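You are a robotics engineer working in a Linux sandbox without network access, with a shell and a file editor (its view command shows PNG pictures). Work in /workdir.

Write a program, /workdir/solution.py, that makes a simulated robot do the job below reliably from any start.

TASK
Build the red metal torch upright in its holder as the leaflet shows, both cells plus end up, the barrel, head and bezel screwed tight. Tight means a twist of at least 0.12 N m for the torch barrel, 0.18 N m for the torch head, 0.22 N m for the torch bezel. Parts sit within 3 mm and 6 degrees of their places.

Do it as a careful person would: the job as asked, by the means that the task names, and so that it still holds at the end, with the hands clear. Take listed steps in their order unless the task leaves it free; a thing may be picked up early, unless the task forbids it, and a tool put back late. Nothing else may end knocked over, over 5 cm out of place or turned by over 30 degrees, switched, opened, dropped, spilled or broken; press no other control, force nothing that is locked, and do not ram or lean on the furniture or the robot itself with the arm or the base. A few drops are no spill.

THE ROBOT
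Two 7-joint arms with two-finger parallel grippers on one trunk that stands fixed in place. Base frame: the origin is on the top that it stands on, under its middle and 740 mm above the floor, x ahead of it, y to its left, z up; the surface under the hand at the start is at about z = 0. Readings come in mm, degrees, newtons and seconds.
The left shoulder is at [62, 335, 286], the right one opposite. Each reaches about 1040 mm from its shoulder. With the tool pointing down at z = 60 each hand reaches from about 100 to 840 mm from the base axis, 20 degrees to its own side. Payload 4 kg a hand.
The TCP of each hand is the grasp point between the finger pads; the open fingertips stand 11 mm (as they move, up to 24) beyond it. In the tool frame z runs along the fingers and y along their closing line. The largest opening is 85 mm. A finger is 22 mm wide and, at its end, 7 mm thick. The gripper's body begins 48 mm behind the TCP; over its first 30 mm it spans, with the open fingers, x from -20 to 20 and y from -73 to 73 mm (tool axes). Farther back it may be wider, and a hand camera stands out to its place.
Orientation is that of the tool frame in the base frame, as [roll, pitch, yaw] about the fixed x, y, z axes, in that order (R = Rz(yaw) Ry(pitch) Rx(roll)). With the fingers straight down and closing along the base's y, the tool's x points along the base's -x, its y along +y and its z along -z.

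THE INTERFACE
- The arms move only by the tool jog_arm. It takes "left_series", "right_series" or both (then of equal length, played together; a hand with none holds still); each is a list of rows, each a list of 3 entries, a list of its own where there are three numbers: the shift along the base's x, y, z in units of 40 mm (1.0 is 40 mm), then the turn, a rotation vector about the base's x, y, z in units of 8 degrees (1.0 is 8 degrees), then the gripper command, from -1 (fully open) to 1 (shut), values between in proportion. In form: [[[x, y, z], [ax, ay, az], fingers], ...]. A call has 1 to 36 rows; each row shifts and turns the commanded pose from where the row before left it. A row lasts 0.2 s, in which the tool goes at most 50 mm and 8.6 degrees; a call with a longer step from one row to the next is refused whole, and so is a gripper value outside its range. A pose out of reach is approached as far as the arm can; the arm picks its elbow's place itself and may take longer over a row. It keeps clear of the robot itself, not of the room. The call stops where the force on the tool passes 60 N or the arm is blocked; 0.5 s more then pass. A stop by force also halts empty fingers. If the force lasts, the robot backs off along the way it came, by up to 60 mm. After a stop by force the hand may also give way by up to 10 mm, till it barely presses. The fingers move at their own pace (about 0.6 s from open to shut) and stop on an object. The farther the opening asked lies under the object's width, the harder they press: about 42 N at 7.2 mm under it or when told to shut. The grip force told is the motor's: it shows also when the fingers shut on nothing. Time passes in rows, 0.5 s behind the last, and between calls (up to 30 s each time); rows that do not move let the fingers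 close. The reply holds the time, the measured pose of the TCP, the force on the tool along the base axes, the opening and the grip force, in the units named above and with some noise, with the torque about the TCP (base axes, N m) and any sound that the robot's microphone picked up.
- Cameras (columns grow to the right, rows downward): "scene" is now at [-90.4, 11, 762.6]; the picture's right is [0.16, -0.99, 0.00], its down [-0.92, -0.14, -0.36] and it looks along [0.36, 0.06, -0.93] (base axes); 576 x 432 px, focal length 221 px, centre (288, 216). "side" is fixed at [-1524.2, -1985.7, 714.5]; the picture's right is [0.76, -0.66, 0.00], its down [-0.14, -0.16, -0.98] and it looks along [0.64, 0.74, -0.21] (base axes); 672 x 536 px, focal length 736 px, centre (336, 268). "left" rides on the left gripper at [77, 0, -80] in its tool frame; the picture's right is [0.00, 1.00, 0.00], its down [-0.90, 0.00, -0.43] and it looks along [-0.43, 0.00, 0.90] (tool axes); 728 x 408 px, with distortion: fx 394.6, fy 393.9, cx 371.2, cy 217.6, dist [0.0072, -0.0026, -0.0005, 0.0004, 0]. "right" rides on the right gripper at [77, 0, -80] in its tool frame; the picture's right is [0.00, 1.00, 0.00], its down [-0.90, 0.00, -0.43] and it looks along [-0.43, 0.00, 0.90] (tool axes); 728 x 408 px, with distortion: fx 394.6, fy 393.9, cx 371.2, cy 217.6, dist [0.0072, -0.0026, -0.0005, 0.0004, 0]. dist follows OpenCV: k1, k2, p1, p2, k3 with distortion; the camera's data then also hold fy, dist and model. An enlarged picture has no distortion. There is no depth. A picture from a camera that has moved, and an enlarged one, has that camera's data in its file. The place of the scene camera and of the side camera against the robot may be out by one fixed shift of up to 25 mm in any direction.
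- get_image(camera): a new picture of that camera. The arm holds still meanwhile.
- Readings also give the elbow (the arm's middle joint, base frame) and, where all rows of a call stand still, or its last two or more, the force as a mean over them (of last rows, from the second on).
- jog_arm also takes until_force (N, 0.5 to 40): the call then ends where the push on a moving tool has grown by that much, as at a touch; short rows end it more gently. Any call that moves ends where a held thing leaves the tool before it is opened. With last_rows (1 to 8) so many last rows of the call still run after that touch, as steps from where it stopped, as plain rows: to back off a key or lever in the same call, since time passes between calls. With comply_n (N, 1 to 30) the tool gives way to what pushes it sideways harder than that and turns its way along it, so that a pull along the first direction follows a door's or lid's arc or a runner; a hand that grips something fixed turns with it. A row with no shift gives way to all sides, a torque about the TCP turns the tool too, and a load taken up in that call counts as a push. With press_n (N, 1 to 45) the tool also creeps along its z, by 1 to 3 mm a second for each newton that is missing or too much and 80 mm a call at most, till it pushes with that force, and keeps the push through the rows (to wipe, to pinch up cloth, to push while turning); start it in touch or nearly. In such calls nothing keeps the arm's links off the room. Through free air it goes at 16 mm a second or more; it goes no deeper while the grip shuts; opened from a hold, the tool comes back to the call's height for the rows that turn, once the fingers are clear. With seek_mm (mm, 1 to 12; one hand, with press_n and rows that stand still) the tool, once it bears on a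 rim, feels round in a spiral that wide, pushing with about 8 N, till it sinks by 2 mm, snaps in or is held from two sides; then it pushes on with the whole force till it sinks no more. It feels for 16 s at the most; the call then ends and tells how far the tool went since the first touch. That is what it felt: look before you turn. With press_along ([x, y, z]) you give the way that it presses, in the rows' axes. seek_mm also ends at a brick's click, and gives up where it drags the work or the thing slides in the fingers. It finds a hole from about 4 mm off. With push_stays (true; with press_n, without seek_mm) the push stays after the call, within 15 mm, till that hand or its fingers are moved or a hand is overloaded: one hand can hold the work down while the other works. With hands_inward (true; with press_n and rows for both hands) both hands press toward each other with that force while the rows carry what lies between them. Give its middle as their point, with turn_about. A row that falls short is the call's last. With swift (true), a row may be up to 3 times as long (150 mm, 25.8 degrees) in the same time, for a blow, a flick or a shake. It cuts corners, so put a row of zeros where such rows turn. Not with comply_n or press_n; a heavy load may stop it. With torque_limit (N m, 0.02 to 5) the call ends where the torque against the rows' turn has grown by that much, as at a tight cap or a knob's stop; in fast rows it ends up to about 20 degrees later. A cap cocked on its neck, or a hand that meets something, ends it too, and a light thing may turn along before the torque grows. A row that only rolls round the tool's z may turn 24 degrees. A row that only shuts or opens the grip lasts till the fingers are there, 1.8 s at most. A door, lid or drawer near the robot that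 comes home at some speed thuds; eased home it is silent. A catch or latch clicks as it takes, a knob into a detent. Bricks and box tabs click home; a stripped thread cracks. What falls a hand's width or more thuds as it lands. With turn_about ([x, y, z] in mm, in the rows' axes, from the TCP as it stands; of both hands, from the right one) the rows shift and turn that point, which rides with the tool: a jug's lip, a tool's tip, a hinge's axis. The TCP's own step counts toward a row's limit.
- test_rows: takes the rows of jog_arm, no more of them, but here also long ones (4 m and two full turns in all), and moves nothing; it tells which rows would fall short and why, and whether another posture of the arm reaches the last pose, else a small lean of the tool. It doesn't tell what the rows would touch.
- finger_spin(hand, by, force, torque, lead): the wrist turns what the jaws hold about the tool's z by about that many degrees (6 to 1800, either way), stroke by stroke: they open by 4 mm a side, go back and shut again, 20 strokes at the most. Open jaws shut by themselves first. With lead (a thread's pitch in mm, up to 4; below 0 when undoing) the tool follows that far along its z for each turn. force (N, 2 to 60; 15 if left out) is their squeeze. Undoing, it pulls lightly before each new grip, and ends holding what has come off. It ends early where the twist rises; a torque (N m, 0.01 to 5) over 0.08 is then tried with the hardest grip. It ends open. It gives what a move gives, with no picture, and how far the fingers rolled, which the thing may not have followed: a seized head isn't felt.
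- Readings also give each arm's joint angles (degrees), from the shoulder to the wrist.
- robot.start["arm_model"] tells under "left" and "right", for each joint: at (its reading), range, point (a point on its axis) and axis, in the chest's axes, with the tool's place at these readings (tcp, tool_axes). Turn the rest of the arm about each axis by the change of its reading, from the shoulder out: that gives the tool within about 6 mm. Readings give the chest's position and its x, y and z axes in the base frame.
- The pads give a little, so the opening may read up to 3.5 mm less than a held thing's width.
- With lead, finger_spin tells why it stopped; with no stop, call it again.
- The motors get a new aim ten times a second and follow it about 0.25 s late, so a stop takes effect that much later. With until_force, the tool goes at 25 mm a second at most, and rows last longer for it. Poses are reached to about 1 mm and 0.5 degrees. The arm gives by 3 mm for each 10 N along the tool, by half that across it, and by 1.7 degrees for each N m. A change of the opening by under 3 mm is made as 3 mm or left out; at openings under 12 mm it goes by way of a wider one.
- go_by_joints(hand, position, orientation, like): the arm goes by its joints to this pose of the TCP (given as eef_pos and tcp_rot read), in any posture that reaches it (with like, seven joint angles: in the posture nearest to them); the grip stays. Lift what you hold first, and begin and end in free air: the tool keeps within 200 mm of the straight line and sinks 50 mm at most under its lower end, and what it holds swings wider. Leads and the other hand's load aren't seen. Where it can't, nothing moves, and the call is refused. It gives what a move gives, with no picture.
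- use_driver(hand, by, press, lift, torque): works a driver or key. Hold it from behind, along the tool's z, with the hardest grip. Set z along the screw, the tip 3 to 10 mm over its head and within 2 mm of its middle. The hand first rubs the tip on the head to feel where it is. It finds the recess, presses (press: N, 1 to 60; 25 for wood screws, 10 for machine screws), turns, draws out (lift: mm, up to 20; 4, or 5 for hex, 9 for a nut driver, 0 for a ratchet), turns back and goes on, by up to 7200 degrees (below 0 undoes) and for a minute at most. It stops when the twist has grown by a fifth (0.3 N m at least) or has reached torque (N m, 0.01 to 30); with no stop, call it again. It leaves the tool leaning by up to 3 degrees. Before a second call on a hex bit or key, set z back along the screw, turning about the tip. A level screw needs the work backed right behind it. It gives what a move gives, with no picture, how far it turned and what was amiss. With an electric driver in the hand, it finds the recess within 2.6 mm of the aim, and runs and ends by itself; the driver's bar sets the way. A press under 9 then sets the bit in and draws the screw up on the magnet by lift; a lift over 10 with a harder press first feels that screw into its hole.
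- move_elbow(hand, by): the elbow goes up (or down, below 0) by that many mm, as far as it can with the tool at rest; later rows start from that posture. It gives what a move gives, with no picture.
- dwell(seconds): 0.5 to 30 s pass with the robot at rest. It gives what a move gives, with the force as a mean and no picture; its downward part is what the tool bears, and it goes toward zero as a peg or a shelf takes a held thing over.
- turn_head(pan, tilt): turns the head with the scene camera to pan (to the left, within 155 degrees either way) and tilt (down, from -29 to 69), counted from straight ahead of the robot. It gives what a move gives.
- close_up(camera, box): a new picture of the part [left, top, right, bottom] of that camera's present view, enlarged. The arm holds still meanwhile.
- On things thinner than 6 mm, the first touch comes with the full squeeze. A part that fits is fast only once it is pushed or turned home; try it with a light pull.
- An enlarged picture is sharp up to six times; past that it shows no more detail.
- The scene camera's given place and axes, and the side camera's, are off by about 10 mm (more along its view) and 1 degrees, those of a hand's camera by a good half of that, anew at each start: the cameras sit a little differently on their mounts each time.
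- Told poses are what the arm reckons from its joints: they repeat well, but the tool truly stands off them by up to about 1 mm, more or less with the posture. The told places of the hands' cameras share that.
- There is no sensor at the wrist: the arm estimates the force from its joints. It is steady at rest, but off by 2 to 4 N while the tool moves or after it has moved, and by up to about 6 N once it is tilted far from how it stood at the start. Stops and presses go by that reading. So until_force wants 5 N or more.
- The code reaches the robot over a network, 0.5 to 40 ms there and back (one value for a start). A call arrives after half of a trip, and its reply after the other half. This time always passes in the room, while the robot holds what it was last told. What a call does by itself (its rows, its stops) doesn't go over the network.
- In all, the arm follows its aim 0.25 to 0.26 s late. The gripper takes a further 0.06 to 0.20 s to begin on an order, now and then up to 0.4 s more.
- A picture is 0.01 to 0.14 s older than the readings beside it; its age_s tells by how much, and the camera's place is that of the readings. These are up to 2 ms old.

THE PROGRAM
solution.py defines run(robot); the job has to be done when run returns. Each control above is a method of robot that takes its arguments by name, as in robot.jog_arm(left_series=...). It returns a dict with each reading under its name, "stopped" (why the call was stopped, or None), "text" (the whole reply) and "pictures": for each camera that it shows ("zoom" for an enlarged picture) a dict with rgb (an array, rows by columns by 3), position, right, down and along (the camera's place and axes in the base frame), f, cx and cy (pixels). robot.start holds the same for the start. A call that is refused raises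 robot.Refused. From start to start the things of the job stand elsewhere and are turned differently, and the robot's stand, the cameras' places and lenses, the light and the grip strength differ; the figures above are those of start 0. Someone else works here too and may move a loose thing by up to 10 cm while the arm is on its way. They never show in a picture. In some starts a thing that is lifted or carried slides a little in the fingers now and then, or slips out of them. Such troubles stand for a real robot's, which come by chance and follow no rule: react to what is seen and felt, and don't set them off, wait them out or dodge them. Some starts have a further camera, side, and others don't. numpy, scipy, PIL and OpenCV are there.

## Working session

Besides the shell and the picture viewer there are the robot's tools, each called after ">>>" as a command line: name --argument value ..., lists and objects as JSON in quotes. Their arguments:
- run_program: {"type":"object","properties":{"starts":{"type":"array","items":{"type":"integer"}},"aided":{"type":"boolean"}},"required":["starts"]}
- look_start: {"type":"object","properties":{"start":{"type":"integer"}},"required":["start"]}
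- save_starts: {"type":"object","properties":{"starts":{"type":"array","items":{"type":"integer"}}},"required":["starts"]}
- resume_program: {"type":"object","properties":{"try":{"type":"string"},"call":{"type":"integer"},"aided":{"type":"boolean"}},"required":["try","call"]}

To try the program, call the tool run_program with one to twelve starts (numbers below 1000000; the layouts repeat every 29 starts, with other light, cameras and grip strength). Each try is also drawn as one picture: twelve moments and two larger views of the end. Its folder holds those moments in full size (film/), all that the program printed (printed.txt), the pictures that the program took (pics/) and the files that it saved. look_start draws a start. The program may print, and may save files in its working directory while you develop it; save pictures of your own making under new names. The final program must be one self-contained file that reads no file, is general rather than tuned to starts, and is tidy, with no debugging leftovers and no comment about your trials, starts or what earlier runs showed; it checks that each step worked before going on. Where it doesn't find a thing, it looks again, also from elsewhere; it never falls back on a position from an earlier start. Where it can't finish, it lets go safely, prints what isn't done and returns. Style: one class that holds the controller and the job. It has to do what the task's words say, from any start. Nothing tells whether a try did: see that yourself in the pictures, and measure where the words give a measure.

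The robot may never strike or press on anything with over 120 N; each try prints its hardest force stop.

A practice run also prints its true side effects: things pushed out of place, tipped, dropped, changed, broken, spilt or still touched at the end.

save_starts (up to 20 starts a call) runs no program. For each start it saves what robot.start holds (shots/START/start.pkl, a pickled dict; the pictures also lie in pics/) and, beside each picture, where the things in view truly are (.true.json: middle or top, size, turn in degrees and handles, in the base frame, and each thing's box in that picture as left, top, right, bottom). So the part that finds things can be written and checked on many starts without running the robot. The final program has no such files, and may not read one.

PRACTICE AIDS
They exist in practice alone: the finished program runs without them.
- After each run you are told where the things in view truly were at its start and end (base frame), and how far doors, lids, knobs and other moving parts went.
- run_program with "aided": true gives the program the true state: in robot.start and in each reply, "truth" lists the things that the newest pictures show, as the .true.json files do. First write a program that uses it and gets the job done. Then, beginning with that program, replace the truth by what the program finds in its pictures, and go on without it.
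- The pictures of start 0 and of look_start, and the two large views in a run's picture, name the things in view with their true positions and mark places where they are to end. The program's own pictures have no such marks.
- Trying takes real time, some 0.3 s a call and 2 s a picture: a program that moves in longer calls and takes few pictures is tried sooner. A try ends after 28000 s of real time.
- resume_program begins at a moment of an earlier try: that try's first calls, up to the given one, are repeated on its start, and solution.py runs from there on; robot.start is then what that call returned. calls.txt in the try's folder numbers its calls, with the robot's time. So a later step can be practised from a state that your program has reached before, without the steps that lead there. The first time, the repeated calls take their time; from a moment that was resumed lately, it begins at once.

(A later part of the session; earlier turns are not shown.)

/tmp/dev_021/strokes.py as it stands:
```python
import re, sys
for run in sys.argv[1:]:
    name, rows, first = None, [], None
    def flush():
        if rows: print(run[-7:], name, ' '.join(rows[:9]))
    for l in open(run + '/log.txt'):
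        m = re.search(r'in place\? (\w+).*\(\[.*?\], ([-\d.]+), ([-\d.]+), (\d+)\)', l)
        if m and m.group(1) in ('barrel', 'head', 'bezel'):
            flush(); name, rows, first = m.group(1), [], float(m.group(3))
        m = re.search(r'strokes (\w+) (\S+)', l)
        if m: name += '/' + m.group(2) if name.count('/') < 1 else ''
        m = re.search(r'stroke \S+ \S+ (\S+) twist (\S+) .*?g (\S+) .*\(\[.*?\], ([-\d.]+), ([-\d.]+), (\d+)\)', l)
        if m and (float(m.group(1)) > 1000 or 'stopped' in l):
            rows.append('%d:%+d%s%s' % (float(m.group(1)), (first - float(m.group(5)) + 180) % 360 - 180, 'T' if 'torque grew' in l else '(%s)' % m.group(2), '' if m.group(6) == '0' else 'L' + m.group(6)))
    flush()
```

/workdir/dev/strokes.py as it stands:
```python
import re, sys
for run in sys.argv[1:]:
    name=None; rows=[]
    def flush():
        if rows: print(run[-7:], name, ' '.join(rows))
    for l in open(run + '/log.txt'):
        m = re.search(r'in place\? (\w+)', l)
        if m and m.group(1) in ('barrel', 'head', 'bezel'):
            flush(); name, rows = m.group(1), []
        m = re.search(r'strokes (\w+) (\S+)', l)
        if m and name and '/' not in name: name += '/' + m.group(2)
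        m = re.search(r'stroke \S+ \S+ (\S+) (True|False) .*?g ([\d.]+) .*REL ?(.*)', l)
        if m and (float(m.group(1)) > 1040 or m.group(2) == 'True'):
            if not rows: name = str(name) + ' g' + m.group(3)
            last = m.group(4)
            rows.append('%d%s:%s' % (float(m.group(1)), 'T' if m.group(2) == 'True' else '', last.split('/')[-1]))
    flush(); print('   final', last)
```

>>> run_program --starts '[32,34,36,41,57,58,59,62,63,64,65,66]' --aided true

```text
start 32: the program ran to its end; ended at 1556 s after 1023 calls; force stops 0; side effects: none; picture: runs/028_start32/film.png
truly, at the start (base frame, mm): tail cap middle [80.0, -142.0, 16.0], turned 57.0 degrees; round cell middle [189.0, 254.0, 25.0], turned 74.0 degrees; round cell middle [250.0, 229.0, 25.0], turned 103.0 degrees; led holder middle [139.0, -113.0, 7.0], turned 178.0 degrees; wide reflector middle [300.0, -182.0, 12.0], turned -171.0 degrees; round lens middle [13.0, -182.0, 5.0], turned -101.0 degrees; torch barrel middle [160.0, 102.0, 66.0], turned -112.0 degrees; torch head middle [357.0, -278.0, 21.0], turned -152.0 degrees; torch bezel middle [272.0, 17.0, 10.0], turned -53.0 degrees; reflector carton middle [535.0, 315.0, 60.0], turned -88.0 degrees; leaflet middle [467.0, -14.0, 133.0], turned -90.0 degrees; lens carton middle [540.0, -370.0, 45.0], turned -93.0 degrees; barrel peg middle [160.0, 102.0, 14.0], turned -112.0 degrees
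truly, at the end (base frame, mm): tail cap middle [175.0, -20.0, 24.0], turned 87.0 degrees; round cell middle [175.0, -20.0, 114.0], turned -118.0 degrees; round cell middle [175.0, -20.0, 64.0], turned 77.0 degrees; led holder middle [175.0, -21.0, 147.0], turned -170.0 degrees; wide reflector middle [175.0, -20.0, 169.0], turned -138.0 degrees; round lens middle [175.0, -20.0, 180.0], turned -84.0 degrees; torch barrel middle [175.0, -20.0, 88.0], turned -109.0 degrees; torch head middle [175.0, -20.0, 156.0], turned -178.0 degrees; torch bezel middle [175.0, -20.0, 178.0], turned -67.0 degrees
The torch is built.

start 34: the program ran to its end; ended at 1206 s after 856 calls; force stops 0; side effects: none; picture: runs/028_start34/film.png
truly, at the start (base frame, mm): tail cap middle [58.0, -78.0, 16.0], turned -3.0 degrees; round cell middle [115.0, 131.0, 25.0], turned -61.0 degrees; round cell middle [185.0, 274.0, 25.0], turned 62.0 degrees; led holder middle [99.0, 46.0, 7.0], turned 49.0 degrees; wide reflector middle [76.0, -222.0, 12.0], turned -100.0 degrees; round lens middle [159.0, -303.0, 5.0], turned -14.0 degrees; torch barrel middle [292.0, -156.0, 16.0], turned 123.0 degrees; torch head middle [297.0, -238.0, 21.0], turned -8.0 degrees; torch bezel middle [289.0, -338.0, 10.0], turned -93.0 degrees; leaflet middle [494.0, -720.0, 133.0], turned -90.0 degrees; leaflet middle [490.0, -44.0, 133.0], turned -93.0 degrees; thumb nut middle [175.0, -673.0, 123.0], turned -90.0 degrees; lens carton middle [540.0, -370.0, 45.0], turned -93.0 degrees; burnt module middle [245.0, -560.0, 20.0], turned -70.0 degrees; lantern hood middle [175.0, -720.0, 120.0], turned -90.0 degrees; thumb nut middle [175.0, -767.0, 123.0], turned -90.0 degrees
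truly, at the end (base frame, mm): tail cap middle [175.0, -20.0, 24.0], turned 91.0 degrees; round cell middle [175.0, -19.0, 64.0], turned 89.0 degrees; led holder middle [175.0, -20.0, 147.0], turned 23.0 degrees; wide reflector middle [175.0, -20.0, 169.0], turned -105.0 degrees; round lens middle [175.0, -20.0, 180.0], turned -38.0 degrees; torch barrel middle [175.0, -20.0, 88.0], turned -164.0 degrees; torch head middle [175.0, -20.0, 156.0], turned -61.0 degrees; torch bezel middle [175.0, -20.0, 178.0], turned -141.0 degrees
The torch is built.

start 36: the program ran to its end; ended at 1446 s after 940 calls; force stops 0; side effects: none; picture: runs/028_start36/film.png
truly, at the start (base frame, mm): tail cap middle [353.0, 213.0, 16.0], turned 31.0 degrees; round cell middle [135.0, 233.0, 25.0], turned -115.0 degrees; round cell middle [238.0, 326.0, 25.0], turned 47.0 degrees; led holder middle [52.0, 80.0, 7.0], turned 154.0 degrees; wide reflector middle [291.0, -248.0, 12.0], turned 132.0 degrees; round lens middle [371.0, -249.0, 5.0], turned -83.0 degrees; torch barrel middle [185.0, 405.0, 16.0], turned -155.0 degrees; torch head middle [277.0, -148.0, 21.0], turned 42.0 degrees; torch bezel middle [260.0, 30.0, 10.0], turned 144.0 degrees; leaflet middle [509.0, 66.0, 133.0], turned -87.0 degrees; reflector carton middle [535.0, 415.0, 60.0], turned -88.0 degrees; barrel peg middle [245.0, 230.0, 14.0], turned -90.0 degrees
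truly, at the end (base frame, mm): tail cap middle [175.0, 80.0, 24.0], turned 33.0 degrees; round cell middle [174.0, 80.0, 114.0], turned -111.0 degrees; round cell middle [175.0, 80.0, 64.0], turned 92.0 degrees; led holder middle [175.0, 80.0, 147.0], turned 121.0 degrees; wide reflector middle [175.0, 80.0, 169.0], turned 88.0 degrees; round lens middle [176.0, 80.0, 180.0], turned -42.0 degrees; torch barrel middle [175.0, 80.0, 88.0], turned -133.0 degrees; torch head middle [175.0, 80.0, 156.0], turned 21.0 degrees; torch bezel middle [175.0, 80.0, 178.0], turned 113.0 degrees
The torch is built.

start 41: the program ran to its end; ended at 1440 s after 1036 calls; force stops 0; side effects: none; picture: runs/028_start41/film.png
truly, at the start (base frame, mm): tail cap middle [47.0, 639.0, 16.0], turned 26.0 degrees; round cell middle [117.0, 660.0, 25.0], turned -104.0 degrees; led holder middle [40.0, 104.0, 7.0], turned 110.0 degrees; wide reflector middle [158.0, 120.0, 12.0], turned -166.0 degrees; round lens middle [130.0, 204.0, 5.0], turned -157.0 degrees; torch barrel middle [264.0, 196.0, 16.0], turned 164.0 degrees; torch head middle [294.0, 400.0, 21.0], turned -168.0 degrees; torch bezel middle [221.0, 35.0, 10.0], turned -28.0 degrees; reflector carton middle [535.0, 715.0, 60.0], turned -88.0 degrees; leaflet middle [458.0, 377.0, 133.0], turned -86.0 degrees; barrel peg middle [245.0, 530.0, 14.0], turned -90.0 degrees; lens carton middle [540.0, 30.0, 45.0], turned -93.0 degrees; burnt module middle [245.0, -160.0, 20.0], turned -70.0 degrees; thumb nut middle [175.0, -273.0, 123.0], turned -90.0 degrees
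truly, at the end (base frame, mm): tail cap middle [175.0, 380.0, 24.0], turned -88.0 degrees; round cell middle [175.0, 380.0, 114.0], turned 176.0 degrees; led holder middle [175.0, 379.0, 147.0], turned 61.0 degrees; wide reflector middle [175.0, 380.0, 169.0], turned -92.0 degrees; round lens middle [175.0, 380.0, 180.0], turned -42.0 degrees; torch barrel middle [175.0, 380.0, 88.0], turned -59.0 degrees; torch head middle [175.0, 380.0, 156.0], turned 150.0 degrees; torch bezel middle [175.0, 380.0, 178.0], turned 19.0 degrees
solution.py:1547: UserWarning: Gimbal lock detected. Setting third angle to zero since it is not possible to uniquely determine all angles.
  way = ways[self.travel_to_any(hand, [way.q for way in ways])]
The torch is built.

start 57: the program ran to its end; ended at 1187 s after 836 calls; force stops 0; side effects: none; picture: runs/028_start57/film.png
truly, at the start (base frame, mm): tail cap middle [171.0, 428.0, 16.0], turned -93.0 degrees; round cell middle [63.0, 236.0, 25.0], turned -6.0 degrees; round cell middle [285.0, 197.0, 25.0], turned 56.0 degrees; led holder middle [108.0, 154.0, 7.0], turned -172.0 degrees; wide reflector middle [144.0, -213.0, 12.0], turned 145.0 degrees; round lens middle [293.0, -44.0, 5.0], turned 51.0 degrees; torch barrel middle [198.0, 366.0, 16.0], turned -93.0 degrees; torch head middle [319.0, 34.0, 21.0], turned -13.0 degrees; torch bezel middle [198.0, -116.0, 10.0], turned 18.0 degrees; leaflet middle [488.0, 76.0, 133.0], turned -89.0 degrees; barrel peg middle [206.0, 225.0, 14.0], turned -119.0 degrees; reflector carton middle [535.0, 415.0, 60.0], turned -88.0 degrees; lens carton middle [540.0, -270.0, 45.0], turned -93.0 degrees
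truly, at the end (base frame, mm): tail cap middle [175.0, 80.0, 24.0], turned -151.0 degrees; round cell middle [175.0, 80.0, 114.0], turned -29.0 degrees; round cell middle [176.0, 80.0, 64.0], turned 78.0 degrees; led holder middle [176.0, 80.0, 147.0], turned 179.0 degrees; wide reflector middle [175.0, 80.0, 169.0], turned -170.0 degrees; round lens middle [174.0, 80.0, 180.0], turned 59.0 degrees; torch barrel middle [175.0, 80.0, 88.0], turned -57.0 degrees; torch head middle [175.0, 80.0, 156.0], turned -15.0 degrees; torch bezel middle [175.0, 80.0, 178.0], turned 20.0 degrees
The torch is built.

start 58: the program ran to its end; ended at 1217 s after 844 calls; force stops 0; side effects: none; picture: runs/028_start58/film.png
truly, at the start (base frame, mm): tail cap middle [157.0, 270.0, 16.0], turned 141.0 degrees; round cell middle [-28.0, 225.0, 25.0], turned -154.0 degrees; round cell middle [150.0, 99.0, 25.0], turned -169.0 degrees; led holder middle [48.0, -124.0, 7.0], turned -37.0 degrees; wide reflector middle [196.0, -303.0, 12.0], turned -161.0 degrees; round lens middle [304.0, 14.0, 5.0], turned -151.0 degrees; torch barrel middle [327.0, -139.0, 16.0], turned 133.0 degrees; torch head middle [316.0, -204.0, 21.0], turned 102.0 degrees; torch bezel middle [160.0, -164.0, 10.0], turned 109.0 degrees; leaflet middle [471.0, -27.0, 133.0], turned -88.0 degrees; lens carton middle [540.0, -370.0, 45.0], turned -93.0 degrees; barrel peg middle [245.0, 130.0, 14.0], turned -90.0 degrees; reflector carton middle [535.0, 315.0, 60.0], turned -88.0 degrees; leaflet middle [494.0, -720.0, 133.0], turned -90.0 degrees
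truly, at the end (base frame, mm): tail cap middle [175.0, -20.0, 24.0], turned 88.0 degrees; round cell middle [175.0, -20.0, 114.0], turned -167.0 degrees; round cell middle [176.0, -20.0, 64.0], turned -154.0 degrees; led holder middle [175.0, -20.0, 147.0], turned -15.0 degrees; wide reflector middle [175.0, -20.0, 169.0], turned -173.0 degrees; round lens middle [175.0, -20.0, 180.0], turned -152.0 degrees; torch barrel middle [175.0, -20.0, 88.0], turned -153.0 degrees; torch head middle [175.0, -20.0, 156.0], turned 96.0 degrees; torch bezel middle [175.0, -20.0, 178.0], turned 81.0 degrees
The torch is built.

start 59: the program ran to its end; ended at 1209 s after 834 calls; force stops 0; side effects: none; picture: runs/028_start59/film.png
truly, at the start (base frame, mm): tail cap middle [91.0, 189.0, 16.0], turned -10.0 degrees; round cell middle [10.0, 176.0, 25.0], turned -65.0 degrees; round cell middle [240.0, 251.0, 25.0], turned 19.0 degrees; led holder middle [12.0, -144.0, 7.0], turned -37.0 degrees; wide reflector middle [263.0, -196.0, 12.0], turned -123.0 degrees; round lens middle [130.0, -201.0, 5.0], turned 112.0 degrees; torch barrel middle [300.0, 26.0, 16.0], turned -104.0 degrees; torch head middle [205.0, -91.0, 21.0], turned -152.0 degrees; torch bezel middle [247.0, -326.0, 10.0], turned -83.0 degrees; leaflet middle [448.0, -44.0, 133.0], turned -89.0 degrees; reflector carton middle [485.0, 315.0, 60.0], turned -88.0 degrees; barrel peg middle [195.0, 130.0, 14.0], turned -90.0 degrees; lens carton middle [490.0, -370.0, 45.0], turned -93.0 degrees
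truly, at the end (base frame, mm): tail cap middle [125.0, -20.0, 24.0], turned 28.0 degrees; round cell middle [125.0, -20.0, 64.0], turned -74.0 degrees; round cell middle [125.0, -20.0, 114.0], turned 47.0 degrees; led holder middle [125.0, -19.0, 147.0], turned -32.0 degrees; wide reflector middle [125.0, -20.0, 169.0], turned -156.0 degrees; round lens middle [125.0, -20.0, 180.0], turned 86.0 degrees; torch barrel middle [125.0, -20.0, 88.0], turned -136.0 degrees; torch head middle [125.0, -20.0, 156.0], turned 161.0 degrees; torch bezel middle [125.0, -20.0, 178.0], turned -162.0 degrees
The torch is built.

start 62: the program ran to its end; ended at 1263 s after 890 calls; force stops 0; side effects: none; picture: runs/028_start62/film.png
truly, at the start (base frame, mm): tail cap middle [209.0, 331.0, 16.0], turned -39.0 degrees; round cell middle [52.0, 131.0, 25.0], turned -60.0 degrees; round cell middle [245.0, 275.0, 25.0], turned -6.0 degrees; led holder middle [-39.0, -233.0, 7.0], turned -169.0 degrees; wide reflector middle [222.0, -237.0, 12.0], turned 35.0 degrees; round lens middle [300.0, -219.0, 5.0], turned 14.0 degrees; torch barrel middle [265.0, 162.0, 16.0], turned -96.0 degrees; torch head middle [226.0, 85.0, 21.0], turned 23.0 degrees; torch bezel middle [216.0, -20.0, 10.0], turned 5.0 degrees; leaflet middle [453.0, 17.0, 133.0], turned -89.0 degrees; reflector carton middle [485.0, 365.0, 60.0], turned -88.0 degrees; barrel peg middle [196.0, 192.0, 14.0], turned -67.0 degrees; lens carton middle [490.0, -320.0, 45.0], turned -93.0 degrees
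truly, at the end (base frame, mm): tail cap middle [125.0, 30.0, 24.0], turned 31.0 degrees; round cell middle [125.0, 30.0, 114.0], turned -61.0 degrees; round cell middle [124.0, 30.0, 64.0], turned 28.0 degrees; led holder middle [125.0, 29.0, 147.0], turned -172.0 degrees; wide reflector middle [125.0, 30.0, 169.0], turned 71.0 degrees; round lens middle [125.0, 30.0, 180.0], turned 34.0 degrees; torch barrel middle [125.0, 30.0, 88.0], turned -41.0 degrees; torch head middle [125.0, 30.0, 156.0], turned -22.0 degrees; torch bezel middle [125.0, 30.0, 178.0], turned -38.0 degrees
The torch is built.

start 63: the program ran to its end; ended at 1406 s after 948 calls; force stops 0; side effects: none; picture: runs/028_start63/film.png
truly, at the start (base frame, mm): tail cap middle [58.0, -78.0, 16.0], turned -3.0 degrees; round cell middle [115.0, 131.0, 25.0], turned -61.0 degrees; round cell middle [185.0, 274.0, 25.0], turned 62.0 degrees; led holder middle [99.0, 46.0, 7.0], turned 49.0 degrees; wide reflector middle [76.0, -222.0, 12.0], turned -100.0 degrees; round lens middle [158.0, -303.0, 5.0], turned -14.0 degrees; torch barrel middle [292.0, -156.0, 16.0], turned 123.0 degrees; torch head middle [297.0, -238.0, 21.0], turned -8.0 degrees; torch bezel middle [289.0, -338.0, 10.0], turned -93.0 degrees; leaflet middle [490.0, -44.0, 133.0], turned -93.0 degrees; lens carton middle [540.0, -370.0, 45.0], turned -93.0 degrees; leaflet middle [494.0, -720.0, 133.0], turned -90.0 degrees; burnt module middle [245.0, -560.0, 20.0], turned -70.0 degrees; thumb nut middle [175.0, -673.0, 123.0], turned -90.0 degrees; reflector carton middle [535.0, 315.0, 60.0], turned -88.0 degrees; lantern hood middle [175.0, -720.0, 120.0], turned -90.0 degrees
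truly, at the end (base frame, mm): tail cap middle [175.0, -20.0, 24.0], turned 92.0 degrees; round cell middle [174.0, -20.0, 64.0], turned -61.0 degrees; round cell middle [176.0, -20.0, 114.0], turned 105.0 degrees; led holder middle [176.0, -20.0, 147.0], turned 16.0 degrees; wide reflector middle [175.0, -20.0, 169.0], turned -111.0 degrees; round lens middle [175.0, -20.0, 180.0], turned -29.0 degrees; torch barrel middle [175.0, -20.0, 88.0], turned 107.0 degrees; torch head middle [175.0, -20.0, 156.0], turned -71.0 degrees; torch bezel middle [175.0, -20.0, 178.0], turned -171.0 degrees
The torch is built.

start 64: the program ran to its end; ended at 1455 s after 976 calls; force stops 0; side effects: none; picture: runs/028_start64/film.png
truly, at the start (base frame, mm): tail cap middle [120.0, 165.0, 16.0], turned -69.0 degrees; round cell middle [59.0, 232.0, 25.0], turned -15.0 degrees; round cell middle [146.0, 378.0, 25.0], turned -121.0 degrees; led holder middle [-1.0, -124.0, 7.0], turned 53.0 degrees; wide reflector middle [137.0, -198.0, 12.0], turned 167.0 degrees; round lens middle [307.0, -108.0, 5.0], turned -157.0 degrees; torch barrel middle [330.0, 224.0, 16.0], turned -117.0 degrees; torch head middle [321.0, 72.0, 21.0], turned 123.0 degrees; torch bezel middle [268.0, -23.0, 10.0], turned 60.0 degrees; leaflet middle [497.0, 70.0, 133.0], turned -89.0 degrees; reflector carton middle [535.0, 415.0, 60.0], turned -88.0 degrees; barrel peg middle [245.0, 230.0, 14.0], turned -90.0 degrees; lens carton middle [540.0, -270.0, 45.0], turned -93.0 degrees
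truly, at the end (base frame, mm): round cell middle [176.0, 80.0, 64.0], turned -23.0 degrees; round cell middle [175.0, 80.0, 114.0], turned -61.0 degrees; led holder middle [176.0, 80.0, 147.0], turned 79.0 degrees; wide reflector middle [175.0, 80.0, 169.0], turned 140.0 degrees; round lens middle [175.0, 80.0, 180.0], turned 153.0 degrees; torch barrel middle [175.0, 80.0, 88.0], turned -180.0 degrees; torch head middle [175.0, 80.0, 156.0], turned 73.0 degrees; torch bezel middle [175.0, 80.0, 178.0], turned 11.0 degrees
The torch is built.

start 65: the program ran to its end; ended at 1258 s after 342 calls; force stops 0; side effects: none; picture: runs/028_start65/film.png
truly, at the start (base frame, mm): tail cap middle [353.0, 213.0, 16.0], turned 31.0 degrees; round cell middle [135.0, 233.0, 25.0], turned -115.0 degrees; round cell middle [238.0, 326.0, 25.0], turned 47.0 degrees; led holder middle [52.0, 80.0, 7.0], turned 154.0 degrees; wide reflector middle [291.0, -248.0, 12.0], turned 132.0 degrees; round lens middle [371.0, -249.0, 5.0], turned -83.0 degrees; torch barrel middle [185.0, 405.0, 16.0], turned -155.0 degrees; torch head middle [277.0, -148.0, 21.0], turned 42.0 degrees; torch bezel middle [260.0, 30.0, 10.0], turned 144.0 degrees; leaflet middle [509.0, 66.0, 133.0], turned -87.0 degrees; barrel peg middle [245.0, 230.0, 14.0], turned -90.0 degrees; reflector carton middle [535.0, 415.0, 60.0], turned -88.0 degrees; lens carton middle [540.0, -270.0, 45.0], turned -93.0 degrees
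truly, at the end (base frame, mm): tail cap middle [175.0, 80.0, 24.0], turned 29.0 degrees; round cell middle [135.0, 233.0, 25.0], turned -115.0 degrees; round cell middle [294.0, 136.0, 25.0], turned 5.0 degrees; led holder middle [328.0, 41.0, 7.0], turned 38.0 degrees; wide reflector middle [229.0, -182.0, 12.0], turned 136.0 degrees; round lens middle [371.0, -249.0, 5.0], turned -83.0 degrees; torch barrel middle [185.0, 405.0, 16.0], turned -155.0 degrees; torch head middle [277.0, -148.0, 21.0], turned 42.0 degrees; torch bezel middle [279.0, -24.0, 10.0], turned 148.0 degrees
Not done: fitting the barrel, fitting the cell, fitting the led, fitting the head, fitting the reflector, fitting the lens, fitting the bezel

start 66: the program ran to its end; ended at 1576 s after 722 calls; force stops 0; side effects: none; picture: runs/028_start66/film.png
truly, at the start (base frame, mm): tail cap middle [288.0, 632.0, 16.0], turned 35.0 degrees; round cell middle [29.0, 619.0, 25.0], turned 24.0 degrees; round cell middle [284.0, 433.0, 25.0], turned 63.0 degrees; led holder middle [55.0, 231.0, 7.0], turned 172.0 degrees; wide reflector middle [63.0, 122.0, 12.0], turned 23.0 degrees; round lens middle [153.0, 255.0, 5.0], turned -1.0 degrees; torch barrel middle [332.0, 296.0, 16.0], turned 40.0 degrees; torch head middle [253.0, 242.0, 21.0], turned -117.0 degrees; torch bezel middle [246.0, 126.0, 10.0], turned 123.0 degrees; reflector carton middle [535.0, 715.0, 60.0], turned -88.0 degrees; lens carton middle [540.0, 30.0, 45.0], turned -93.0 degrees; leaflet middle [481.0, 357.0, 133.0], turned -80.0 degrees; barrel peg middle [245.0, 530.0, 14.0], turned -90.0 degrees; burnt module middle [245.0, -160.0, 20.0], turned -70.0 degrees; thumb nut middle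 [175.0, -273.0, 123.0], turned -90.0 degrees; leaflet middle [494.0, -320.0, 133.0], turned -90.0 degrees
truly, at the end (base frame, mm): tail cap middle [152.0, 150.0, 127.0], turned 87.0 degrees; round cell middle [29.0, 619.0, 25.0], turned 24.0 degrees; round cell middle [284.0, 433.0, 25.0], turned 63.0 degrees; led holder middle [11.0, 234.0, 7.0], turned -122.0 degrees; wide reflector middle [37.0, 90.0, 13.0], turned -63.0 degrees; round lens middle [119.0, 287.0, 5.0], turned 42.0 degrees; torch barrel middle [152.0, 150.0, 58.0], turned -1.0 degrees; torch head middle [368.0, 306.0, 22.0], turned -108.0 degrees; torch bezel middle [248.0, 124.0, 10.0], turned 119.0 degrees
Not done: fitting the barrel, fitting the cell, fitting the led, fitting the head, fitting the reflector, fitting the lens, fitting the bezel
```

```bash
cd /workdir; python3 dev/strokes.py runs/028_start{32,34,36,41,57,58,59,62,63,64} 2>&1 | cut -c1-200
```

```text
start32 barrel/0 g21.3 1070:-14 1098T:-1 1138:+1 1145T:+0 1195:+0 1244:+1 1294:+1 1344:+1 1394:+1
start32 head/0 g21.4 1069:-17 1106T:+18 1118T:+24 1168:+23 1218:+25 1268:+24 1318:+25 1367:+25
start32 bezel/0 g21.5 1069:-12 1089T:+12 1097T:+14 1147:+16 1196:+16 1246:+16 1295:+17 1345:+17
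   final +0/+25/+17
start34 barrel/0 g30.0 347T: 1067:-17 1087T:+0 1092T:+0 1102T:-2 1151:+0 1201:+0 1250:+1 1300:+1 1349:+1
start34 head/0 g29.5 1070:-16 1109T:+13 1119T:+16 1168:+16 1218:+18 1268:+18 1318:+18 1349T:+19
start34 bezel/0 g29.5 1069:-14 1078T:-9 1108T:+17 1126T:+17 1149T:+18 1172T:+18 1202T:+18 1233T:+20
   final +0/+24/+20
start36 barrel/0 g38.6 1069:-16 1080T:-1 1101T:+0 1132T:-1 1182:+0 1231:+0 1281:+0 1330:-1
start36 head/0 g38.8 1069:-12 1094T:+18 1101T:+24 1117T:+24 1137T:+25 1155T:+24 1165T:+25 1175T:+24
start36 bezel/0 g38.2 1069:-15 1078T:-9 1094T:-4 1113T:+13 1123T:+21 1132T:+21 1142T:+22 1152T:+23 1164T:+22
   final +0/+29/+22
start41 barrel/36 g31.1 1069:-14 1091T:+0 1112T:+0 1161:+0 1198T:-1 1247:+0 1297:+0 1347:+0
start41 head/36 g31.1 1070:-10 1093T:+18 1100T:+25 1123T:+25 1130T:+25 1167T:+25 1195T:+25 1244:+25
start41 bezel/36 g30.5 1069:-10 1079T:-8 1104T:+14 1111T:+22 1136T:+22 1185:+22 1186T:+23 1194T:+22 1208T:+22 1257:+22 1274T:+23 1291T:+23 1296T:+23
   final -2/+29/+23
start57 barrel/0 g41.9 1069:-16 1082T:+0 1087T:-1 1093T:-1 1143:+0 1178T:-1 1198T:-1 1217T:-1 1266:+0
start57 head/0 g41.2 1069:-12 1095T:+16 1103T:+23 1113T:+28 1126T:+27 1146T:+28 1165T:+28 1173T:+28
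start57 bezel/0 g41.5 1069:-14 1078T:-7 1099T:+13 1110T:+22 1123T:+24 1135T:+24 1147T:+25 1158T:+24
   final +0/+30/+24
start58 barrel/0 g23.1 450T: 1050:-31 1090:+1 1092T:+0 1113T:+0 1163:+1 1212:+1 1262:+1 1312:+1 1361:+1
start58 head/0 g22.6 1070:-12 1109:+14 1112T:+15 1131T:+15 1180:+17 1230:+18 1279:+18 1329:+18 1378:+18
start58 bezel/0 g22.5 1069:-11 1096T:+11 1110T:+14 1159:+17 1187T:+17 1237:+17 1286:+17 1335:+17
   final +1/+23/+17
start59 barrel/0 g32.7 1069:-12 1094T:+0 1116T:+1 1166:+1 1215:+1 1265:+1 1314:+1 1363:+1
start59 head/0 g32.7 1069:-13 1094T:+15 1111T:+20 1120T:+20 1158T:+21 1208:+21 1213T:+21 1220T:+21
start59 bezel/0 g32.2 1069:-15 1078T:-9 1105T:+14 1114T:+20 1155T:+20 1175T:+19 1224:+21 1240T:+20
   final +0/+26/+20
start62 barrel/0 g40.7 1069:-13 1085T:+1 1091T:+0 1098T:-3 1117T:+1 1166:+1 1216:+1 1258T:+0 1275T:+1
start62 head/0 g41.0 1069:-13 1096T:+17 1101T:+24 1114T:+26 1137T:+26 1157T:+26 1179T:+27 1199T:+27
start62 bezel/0 g40.4 1069:-12 1075T:-4 1092T:-2 1111T:+12 1132T:+20 1136T:+23 1143T:+25 1149T:+27 1162T:+27
   final +1/+33/+27
start63 barrel/0 g27.2 1069:-14 1085T:+0 1090T:-1 1099T:+0 1148:+0 1198:-1 1247:+0 1296:+0 1346:+0
start63 head/0 g28.0 1069:-10 1090T:+13 1116T:+17 1165:+19 1171T:+18 1221:+18 1270:+27 1288T:+27
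start63 bezel/0 g27.8 1069:-14 1076T:-10 1103T:+12 1124T:+18 1173:+18 1192T:+18 1241:+19 1263T:+19
   final +0/+27/+19
start64 barrel/0 g32.6 1069:-12 1090T:+0 1094T:-2 1102T:-2 1151:+0 1201:+0 1250:+0 1299:+0 1349:+0
start64 head/0 g32.4 1070:-14 1108T:+12 1120T:+16 1146T:+18 1196:+20 1231T:+20 1281:+20 1283T:+20
start64 bezel/0 g33.0 1069:-15 1078T:-8 1104T:+17 1127T:+19 1176:+21 1178T:+21 1201T:+21 1221T:+22
   final +25/+22
```

```bash
cd /workdir; cut -c1-190 runs/028_start65/log.txt | grep -v "in hand" | head -70; echo; cut -c1-210 runs/028_start66/log.txt | grep -v "in hand" | head -120
```

```text
[45 112] cal fits [0.85 0.91 0.8  0.86 0.81]
[45 112] calibrated right [ 1.56 -3.4   9.28  0.16 -0.36 -0.02] [175.57  80.84   0.  ]
[64 175] cal fits [0.68 0.84 0.87 0.87 0.84]
[64 175] calibrated left [-4.64 -2.95  3.8   0.38 -0.18  0.3 ] [174.47  79.74   0.  ]
[64 175] checkpoint 64
[64 175] plan cap right 0 15.50 10.45 seat
[73 216]    measure cap [ 1.28  1.39 -1.34] lean 0.0 fit 0.94 like 1.33
[78 225]    measure cap [-0.02  0.55 -1.42] lean 0.0 fit 0.85 like 1.41
[83 234] gripped cap p [354.2 213.8  39.8] F [-0.6 -0.4 -0.2] T [ 0.25 -0.2   0.1 ] w 32.0 g 39.5
[89 238]    measure holder [ 1.56  1.32 -0.29] lean 0.0 fit 0.85 like 2.02
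[99 251] lowered cap [175.56  80.04   8.13] p [175.6  80.1  47.7] F [-0.5  1.4  0.8] T [-0.04 -0.04  0.12] w 32.0 g 39.8
[103 255]    measure cap [-1.47  0.8  -0.41] lean 2.6 fit 0.95 like 1.16
[104 255] in place? cap [-1.47  0.8  -0.41] [([175.0, 80.0], 8.0, 29.0, 0)]
[104 255] checkpoint 104
[118 287]    study barrel [236.52 429.    14.78] [ 0.07 -0.65 -1.72] lean 89.9 fit 0.73 like 1.87 [([185.0, 405.0], 0.0, -155.0, 90)]
[125 339]    study cell [237.51 325.12  -0.35] [-0.35 -1.27 -0.35] lean 0.2 fit 0.79 like 1.46 [([135.0, 233.0], 0.0, -115.0, 0), ([238.0, 326.0], 0.0, 47.0, 0)]
[135 363]    measure cell [ 1.36  1.04 -0.08] lean 0.0 fit 0.86 like 1.77
[140 366]    measure cell [-0.34 -0.33 -0.9 ] lean 0.0 fit 0.87 like 1.40
[145 374] gripped cell p [238.6 326.2  63.6] F [ 0.3  1.1 -0.2] T [-0.06  0.06  0.19] w 25.6 g 40.1
[156 388] set down cell [295.23 136.4    0.29] p [295.7 136.4  63.8] F [-0.7  2.3  1.1] T [-0.06  0.    0.2 ] w 25.6 g 40.0
[158 390] checkpoint 158
[167 435]    study bezel [260.51  30.47  -0.03] [ 0.8  -0.7  -0.03] lean 0.3 fit 0.86 like 1.29 [([260.0, 30.0], 0.0, 144.0, 0)]
[170 441]    measure bezel [0.07 0.03 0.45] lean 0.0 fit 0.78 like 1.72
[175 444]    measure bezel [-0.06 -0.07  0.14] lean 0.0 fit 0.97 like 1.13
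[180 453] gripped bezel p [260.8  30.3  25.4] F [-0.3  0.4 -0.4] T [-0.02 -0.14  0.1 ] w 50.8 g 39.9
[191 465] set down bezel [279.88 -23.75  -0.01] p [279.7 -23.7  25.4] F [-0.3  0.2  1.8] T [ 0.01 -0.03  0.19] w 50.8 g 39.3
[193 468] checkpoint 193
[201 515]    study led [52.12 80.59  0.79] [ 2.45 -0.46  0.79] lean 0.4 fit 0.98 like 1.41 [([52.0, 80.0], 0.0, 154.0, 0)]
[205 535]    measure led [ 0.36 -0.54 -0.51] lean 0.0 fit 0.89 like 1.93
[210 538]    measure led [ 0.07 -0.01 -0.31] lean 0.0 fit 1.00 like 1.38
[215 546] gripped led p [59.4 87.1 31.3] F [ 0.1  0.4 -0.1] T [ 0.07 -0.18  0.04] w 29.2 g 39.6
[227 561] set down led [327.84  39.65   0.88] p [330.5  30.6  31.5] F [0.1 2.2 2.3] T [-0.13 -0.09  0.07] w 29.2 g 39.9
[229 564] checkpoint 229
[230 564] PRINT no hand can take the barrel to its place [([185.0, 405.0], 0.0, -155.0, 90)]
[230 564] checkpoint 230
[245 634]    study barrel [236.93 428.9   14.54] [ 0.42 -0.1  -0.24] lean 90.0 fit 0.66 like 1.86 [([185.0, 405.0], 0.0, -155.0, 90)]
[246 634] PRINT no hand can take the barrel to its place [([185.0, 405.0], 0.0, -155.0, 90)]
[246 634] checkpoint 246
[253 686]    study barrel [236.11 429.1   15.16] [-0.82  0.2   0.62] lean 89.7 fit 0.74 like 1.91 [([185.0, 405.0], 0.0, -155.0, 90)]
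[254 686] PRINT no hand can take the barrel to its place [([185.0, 405.0], 0.0, -155.0, 90)]
[254 686] checkpoint 254
[262 739]    study barrel [236.35 429.2   14.56] [ 0.24  0.1  -0.6 ] lean 89.6 fit 0.74 like 1.91 [([185.0, 405.0], 0.0, -155.0, 90)]
[263 739] PRINT no hand can take the barrel to its place [([185.0, 405.0], 0.0, -155.0, 90)]
[263 739] checkpoint 263
[271 794]    study barrel [236.33 429.03  15.34] [-0.02 -0.17  0.78] lean 90.0 fit 0.74 like 1.89 [([185.0, 405.0], 0.0, -155.0, 90)]
[272 794] PRINT no hand can take the barrel to its place [([185.0, 405.0], 0.0, -155.0, 90)]
[272 794] checkpoint 272
[279 847]    study barrel [236.03 429.54  14.7 ] [-0.3   0.51 -0.64] lean 89.9 fit 0.71 like 1.91 [([185.0, 405.0], 0.0, -155.0, 90)]
[280 847] PRINT no hand can take the barrel to its place [([185.0, 405.0], 0.0, -155.0, 90)]
[280 847] checkpoint 280
[288 900]    study barrel [236.2  428.92  14.91] [ 0.16 -0.62  0.22] lean 89.8 fit 0.78 like 1.85 [([185.0, 405.0], 0.0, -155.0, 90)]
[289 900] PRINT no hand can take the barrel to its place [([185.0, 405.0], 0.0, -155.0, 90)]
[289 900] checkpoint 289
[296 953]    study barrel [236.66 429.08  15.11] [0.46 0.16 0.2 ] lean 90.0 fit 0.70 like 1.89 [([185.0, 405.0], 0.0, -155.0, 90)]
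[297 953] PRINT no hand can take the barrel to its place [([185.0, 405.0], 0.0, -155.0, 90)]
[297 953] checkpoint 297
[304 1003]    study barrel [236.09 429.08  14.68] [-0.57 -0.   -0.44] lean 90.1 fit 0.73 like 1.89 [([185.0, 405.0], 0.0, -155.0, 90)]
[305 1003] PRINT no hand can take the barrel to its place [([185.0, 405.0], 0.0, -155.0, 90)]
[305 1003] checkpoint 305
[312 1056]    study barrel [236.44 429.47  14.2 ] [ 0.35  0.39 -0.48] lean 89.8 fit 0.70 like 1.86 [([185.0, 405.0], 0.0, -155.0, 90)]
[313 1056] PRINT no hand can take the barrel to its place [([185.0, 405.0], 0.0, -155.0, 90)]
[313 1056] checkpoint 313
[320 1107]    study barrel [236.42 429.52  14.22] [-0.02  0.04  0.03] lean 89.7 fit 0.67 like 1.91 [([185.0, 405.0], 0.0, -155.0, 90)]
[321 1107] PRINT no hand can take the barrel to its place [([185.0, 405.0], 0.0, -155.0, 90)]
[321 1107] checkpoint 321
[329 1161]    study barrel [236.78 429.56  14.77] [0.36 0.04 0.55] lean 89.9 fit 0.69 like 1.91 [([185.0, 405.0], 0.0, -155.0, 90)]
[330 1161] PRINT no hand can take the barrel to its place [([185.0, 405.0], 0.0, -155.0, 90)]
[330 1161] checkpoint 330
[337 1213]    study barrel [236.41 428.85  14.89] [-0.36 -0.71  0.12] lean 89.8 fit 0.74 like 1.84 [([185.0, 405.0], 0.0, -155.0, 90)]
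[338 1213] PRINT no hand can take the barrel to its place [([185.0, 405.0], 0.0, -155.0, 90)]

[49 122] cal fits [0.83 0.87 0.82 0.83 0.85]
[49 122] calibrated right [ 0.97  0.3  -6.    0.14 -0.14  0.19] [174.88 381.41   0.  ]
[67 186] cal fits [0.63 0.83 0.91 0.89 0.89]
[67 186] calibrated left [ -3.11   2.74 -16.     0.51  -0.04  -0.29] [175.44 379.61   0.  ]
[67 186] checkpoint 67
[67 186] plan cap left 24 17.53 70.32 seat
[71 224]    measure cap [ 0.45  1.86 -1.41] lean 0.0 fit 0.94 like 1.11
[76 233]    measure cap [ 0.08  0.1  -1.69] lean 0.0 fit 0.91 like 1.13
[81 242] gripped cap p [284.9 632.9  41.8] F [-0.2  0.  -0.2] T [ 0.14 -0.04 -0.19] w 32.0 g 37.9
[83 243] !! jog_arm ['stopped in row 6 (left hand): the held thing left the tool; the commanded pose is now the measured one']
[85 244] PRINT the cap has slipped out of the fingers [([289.0, 631.0], 0.0, 36.0, 0)]
[85 244] checkpoint 85
[88 249]    new place cap [289.41 627.89   0.  ] 0.00 1.25
[96 266]    study cap [288.99 630.18  -1.49] [-0.41  2.29 -1.49] lean 0.3 fit 0.86 like 1.36 [([289.0, 631.0], 0.0, 36.0, 0)]
[96 266] plan cap left 24 17.53 71.87 seat
[99 281]    measure cap [ 0.21 -0.06 -0.6 ] lean 0.0 fit 0.99 like 1.21
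[104 285]    measure cap [ 0.1   0.42 -0.82] lean 0.0 fit 0.92 like 1.18
[109 294] gripped cap p [285.9 631.8  40.6] F [ 0.1  1.4 -1.2] T [-0.14 -0.23 -0.14] w 32.0 g 37.6
[113 297] !! go_by_joints ['stopped (left hand): the held thing left the tool; the commanded pose is now the measured one']
[113 297] PRINT the left arm was stopped: stopped (left hand): the held thing left the tool; the commanded pose is now the measured one 
[113 297] PRINT the left arm was stopped: stopped (left hand): the held thing left the tool; the commanded pose is now the measured one 
[113 297] checkpoint 113
[117 303]    new place cap [294.23 540.93   0.  ] 0.00 1.03
[125 322]    study cap [294.31 542.87  -1.31] [ 0.08  1.93 -1.31] lean 0.3 fit 0.83 like 1.43 [([294.0, 544.0], 0.0, -8.0, 0)]
[125 322] plan cap left 36 18.44 87.91 seat
[128 330]    measure cap [-0.02  1.16 -0.67] lean 0.0 fit 0.87 like 1.36
[133 334]    measure cap [-0.28 -0.33 -0.72] lean 0.0 fit 0.97 like 1.13
[138 343] gripped cap p [297.1 535.1  40.2] F [ 0.6 -0.8  0.4] T [-0.01  0.23 -0.12] w 32.0 g 37.0
[145 350]    measure holder [-0.07 -0.56 -0.16] lean 0.0 fit 0.82 like 1.89
[154 361] lowered cap [175.16 379.85   6.48] p [183.4 384.3  47.9] F [-0.8  0.5  5.6] T [-0.03 -0.15 -0.08] w 32.0 g 37.4
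[158 365]    measure cap [-0.2   0.38 -2.29] lean 1.0 fit 0.98 like 1.37
[159 365] in place? cap [-0.2   0.38 -2.29] [([175.0, 380.0], 8.0, 89.0, 0)]
[159 365] checkpoint 159
[166 383]    study barrel [288.16 257.82  15.  ] [-1.12  4.03 -1.5 ] lean 89.9 fit 0.78 like 1.83 [([332.0, 296.0], 0.0, 40.0, 90)]
[166 383] plan barrel left -70.00 69.60 80.17 [152. 152.   0.]
[169 405]    measure barrel [-0.45 -0.57 -0.1 ] lean 89.9 fit 0.78 like 1.92
[174 412]    measure barrel [ 0.66  0.67 -0.67] lean 89.9 fit 0.87 like 2.00
[177 419] gripped barrel p [344.6 304.9  27.7] F [-0.2  1.   1.1] T [-0.32 -0.02 -0.01] w 32.4 g 37.6
[189 438] set down barrel [152.89 152.49  -1.06] p [152.7 139.7  73.2] F [ 0.6 -1.   1.2] T [-0.01  0.16 -0.04] w 32.4 g 38.0
[191 441] checkpoint 191
[191 441] plan barrel left 24 88.03 68.60 seat
[195 451]    measure barrel [ 0.5  -1.69 -0.44] lean 0.0 fit 0.79 like -0.50
[200 457]    measure barrel [ 0.71 -0.29 -0.33] lean 0.0 fit 0.69 like -0.27
[205 466] gripped barrel p [156.8 151.9 112.1] F [-0.2  0.7  0.6] T [-0.27  0.12 -0.14] w 32.4 g 37.3
[209 468] PRINT the barrel has slid in the fingers [([152.0, 133.0], 4.0, -82.0, 19)]
[209 468] checkpoint 209
[210 468] !! go_by_joints ['stopped (left hand): the held thing left the tool; the commanded pose is now the measured one']
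[210 468] PRINT the left arm was stopped: stopped (left hand): the held thing left the tool; the commanded pose is now the measured one 
[210 468] PRINT the left arm was stopped: stopped (left hand): the held thing left the tool; the commanded pose is now the measured one 
[210 468] checkpoint 210
[213 473]    new place barrel [154.98 141.9   16.5 ] 90.00 1.37
[221 490]    study barrel [152.57 143.92  14.87] [-2.41  2.02 -1.63] lean 89.6 fit 0.78 like 1.82 [([150.0, 86.0], -2.0, -1.0, 90)]
[221 490] plan barrel right 70.00 46.40 114.68 [152. 152.   0.]
[230 533]    measure barrel [-1.51  0.45  1.86] lean 89.6 fit 0.87 like 1.90
[235 539]    measure barrel [0.27 2.11 0.61] lean 89.6 fit 0.76 like 1.80
[240 548] gripped barrel p [151.   93.5  28.1] F [-0.1 -0.1 -1.2] T [ 0.19 -0.2  -0.32] w 32.0 g 37.9
[248 559] PRINT the barrel has slid in the fingers [([153.0, 151.0], 50.0, 129.0, 1)]
[248 559] checkpoint 248
[261 594] set down barrel [152.85  39.07   1.14] p [159.1  27.9  52.2] F [1.6 2.5 1.6] T [-0.26 -0.15 -0.07] w 32.0 g 37.5
[263 596] plan barrel left 24 88.03 73.84 seat
[272 618]    measure barrel [ 3.19 -5.41 -0.37] lean 0.0 fit 0.77 like -0.28
[277 622]    measure barrel [0.01 0.19 0.22] lean 0.0 fit 0.72 like -0.53
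[282 630] gripped barrel p [159.   36.  112.7] F [0.  1.  1.1] T [-0.03 -0.05 -0.19] w 32.0 g 37.8
[290 639]    measure cap [ 0.26 -0.75 -0.76] lean 0.0 fit 0.99 like 1.25
[299 648] lowered barrel [175.61 380.3   37.91] p [176.8 384.  150.3] F [0.7 1.8 1.4] T [-0.28  0.23  0.01] w 32.0 g 38.2
[300 665] sought (None, ["left joints allow a turn about the tool's z of: [140.0, -340.0]", 'the left tool went since the first touch: [-1.0, 2.9, -0.5]']) [174.69 381.25  37.58] p [175.8 386.8 149.9] F [ 1.2 -
[302 668] lowered barrel [175.02 381.8   37.67] p [175.9 387.2 150. ] F [ 0.3  1.7 -0.1] T [-0.36 -0.05 -0.12] w 32.0 g 37.8
[304 668] PRINT the barrel does not go into its place [([174.0, 383.0], 47.0, 176.0, 2)]
[304 668] checkpoint 304
[312 680] set down barrel [167.65 664.52  29.61] p [164.2 666.3 142. ] F [-0.1  0.4  0.8] T [ 0.21  0.16 -0.01] w 32.0 g 37.4
[314 682] plan barrel left 24 88.03 57.88 seat
[317 687]    measure barrel [ 4.76 -3.21  0.  ] lean 0.0 fit 0.46 like 1.35
[319 687] PRINT the barrel is not where it was [([171.0, 662.0], 27.0, -109.0, 0)]
[319 687] checkpoint 319
[328 707]    study barrel [172.62 662.32   1.54] [ 4.62 -1.68  1.54] lean 3.6 fit 0.26 like -0.80 [([257.0, 591.0], -5.0, -128.0, 90)]
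[331 712]    new place barrel [214.3  632.03  16.5 ] 90.00 1.29
[341 736]    study barrel [214.56 631.54  13.96] [ 0.27 -0.49 -2.54] lean 88.9 fit 0.48 like 1.56 [([257.0, 591.0], -5.0, -128.0, 90)]
[341 736] plan barrel left 70.00 69.60 91.40 [152. 152.   0.]
[345 765]    measure barrel [-2.55 -3.69  0.35] lean 88.9 fit 0.74 like 1.82
[347 765] PRINT there is less room round the barrel than it seemed [([257.0, 591.0], -5.0, -128.0, 90)]
[347 765] checkpoint 347
[347 765] plan barrel left 55.00 69.60 109.04 [152. 152.   0.]
[350 790]    measure barrel [ 0.34 -0.9   1.68] lean 88.9 fit 0.81 like 1.81
[355 792]    measure barrel [-0.73  0.51  0.59] lean 88.9 fit 0.77 like 1.76
[360 801] gripped barrel p [275.7 575.7  32. ] F [-0.5  0.6  0.4] T [-0.15  0.04 -0.34] w 32.4 g 37.9
[372 815] set down barrel [151.5  151.65  28.56] p [167.7 156.6 109.5] F [-1.1 -0.2  2.6] T [-0.16 -0.22 -0.4 ] w 32.4 g 37.3
[374 817] checkpoint 374
[374 817] plan barrel left 24 88.03 77.30 seat
[377 822]    measure barrel [2.11 0.1  0.13] lean 0.0 fit 0.48 like 1.31
[382 825]    measure barrel [ 3.77 -0.15 -0.13] lean 0.0 fit 0.54 like 0.43
[383 825] PRINT the barrel has moved [([158.0, 153.0], 27.0, 125.0, 0)]
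[383 825] checkpoint 383
[393 846]    study barrel [141.43 149.91  10.05] [-12.67  -2.19  10.05] lean 0.9 fit 0.31 like -0.63 [([158.0, 153.0], 27.0, 124.0, 0)]
[398 856]    new place barrel [160.61 161.75 116.  ] 180.00 0.70
[409 882]    study barrel [158.84 153.69 105.41] [ -1.77  -8.06 -10.59] lean 178.3 fit 0.40 like -0.26 [([158.0, 153.0], 27.0, 124.0, 0)]
[432 928]    new place barrel [153.92 150.75 116.  ] 180.00 0.75
[441 946]    study barrel [157.96 152.9  131.14] [ 4.04  2.15 15.14] lean 179.0 fit 0.43 like -0.26 [([44.0, 199.0], -7.0, -82.0, 91)]
[444 952]    new place barrel [103.51 206.57  16.5 ] 90.00 1.45
[444 952]    new place cell [34.54 84.72  0.  ] 0.00 1.51
[453 976]    study barrel [101.83 209.02  16.79] [-1.69  2.45  0.29] lean 91.4 fit 0.79 like 1.83 [([44.0, 199.0], -7.0, -82.0, 91)]
[453 976] plan barrel right 55.00 69.60 85.70 [152. 152.   0.]
[464 1028]    measure barrel [1.55 2.56 0.38] lean 91.4 fit 0.83 like 1.81
[466 1028] PRINT there is less room round the barrel than it seemed [([44.0, 199.0], -7.0, -82.0, 91)]
[466 1028] checkpoint 466
[466 1028] plan barrel right 55.00 87.00 84.74 [152. 152.   0.]
[469 1052]    measure barrel [-0.02 -0.14  0.3 ] lean 91.4 fit 0.77 like 1.84
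[474 1055]    measure barrel [-0.78 -0.11  0.92] lean 91.4 fit 0.69 like 1.68
[479 1064] gripped barrel p [  9.  195.1  26.6] F [-1.9 -2.3  2.8] T [ 0.17 -0.12 -0.01] w 32.0 g 38.0
[483 1069] !! go_by_joints ['stopped (right hand): the held thing left the tool; the commanded pose is now the measured one']
[483 1069] PRINT the right arm was stopped: stopped (right hand): the held thing left the tool; the commanded pose is now the measured one 
[483 1069] PRINT the right arm was stopped: stopped (right hand): the held thing left the tool; the commanded pose is now the measured one 
[483 1069] checkpoint 483
[490 1081]    new place barrel [ 99.46 204.85  16.5 ] 90.00 1.28
[490 1081]    new place lens [120.78 285.75   0.  ] 0.00 1.88
[490 1081]    new place led [  9.78 231.75   0.  ] 0.00 1.39
[499 1099]    study barrel [ 98.47 208.34  14.46] [-0.99  3.48 -2.04] lean 89.5 fit 0.76 like 1.79 [([156.0, 215.0], -7.0, 96.0, 90)]
[499 1099] plan barrel right 55.00 87.00 105.90 [152. 152.   0.]
[508 1141]    measure barrel [-0.24  1.53  1.24] lean 89.5 fit 0.77 like 1.74
[513 1144]    measure barrel [-1.46 -0.36  0.83] lean 89.5 fit 0.79 like 1.58
[518 1152] gripped barrel p [193.2 221.5  28.7] F [1.3 0.8 0. ] T [ 0.03  0.05 -0.16] w 32.4 g 38.1
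```

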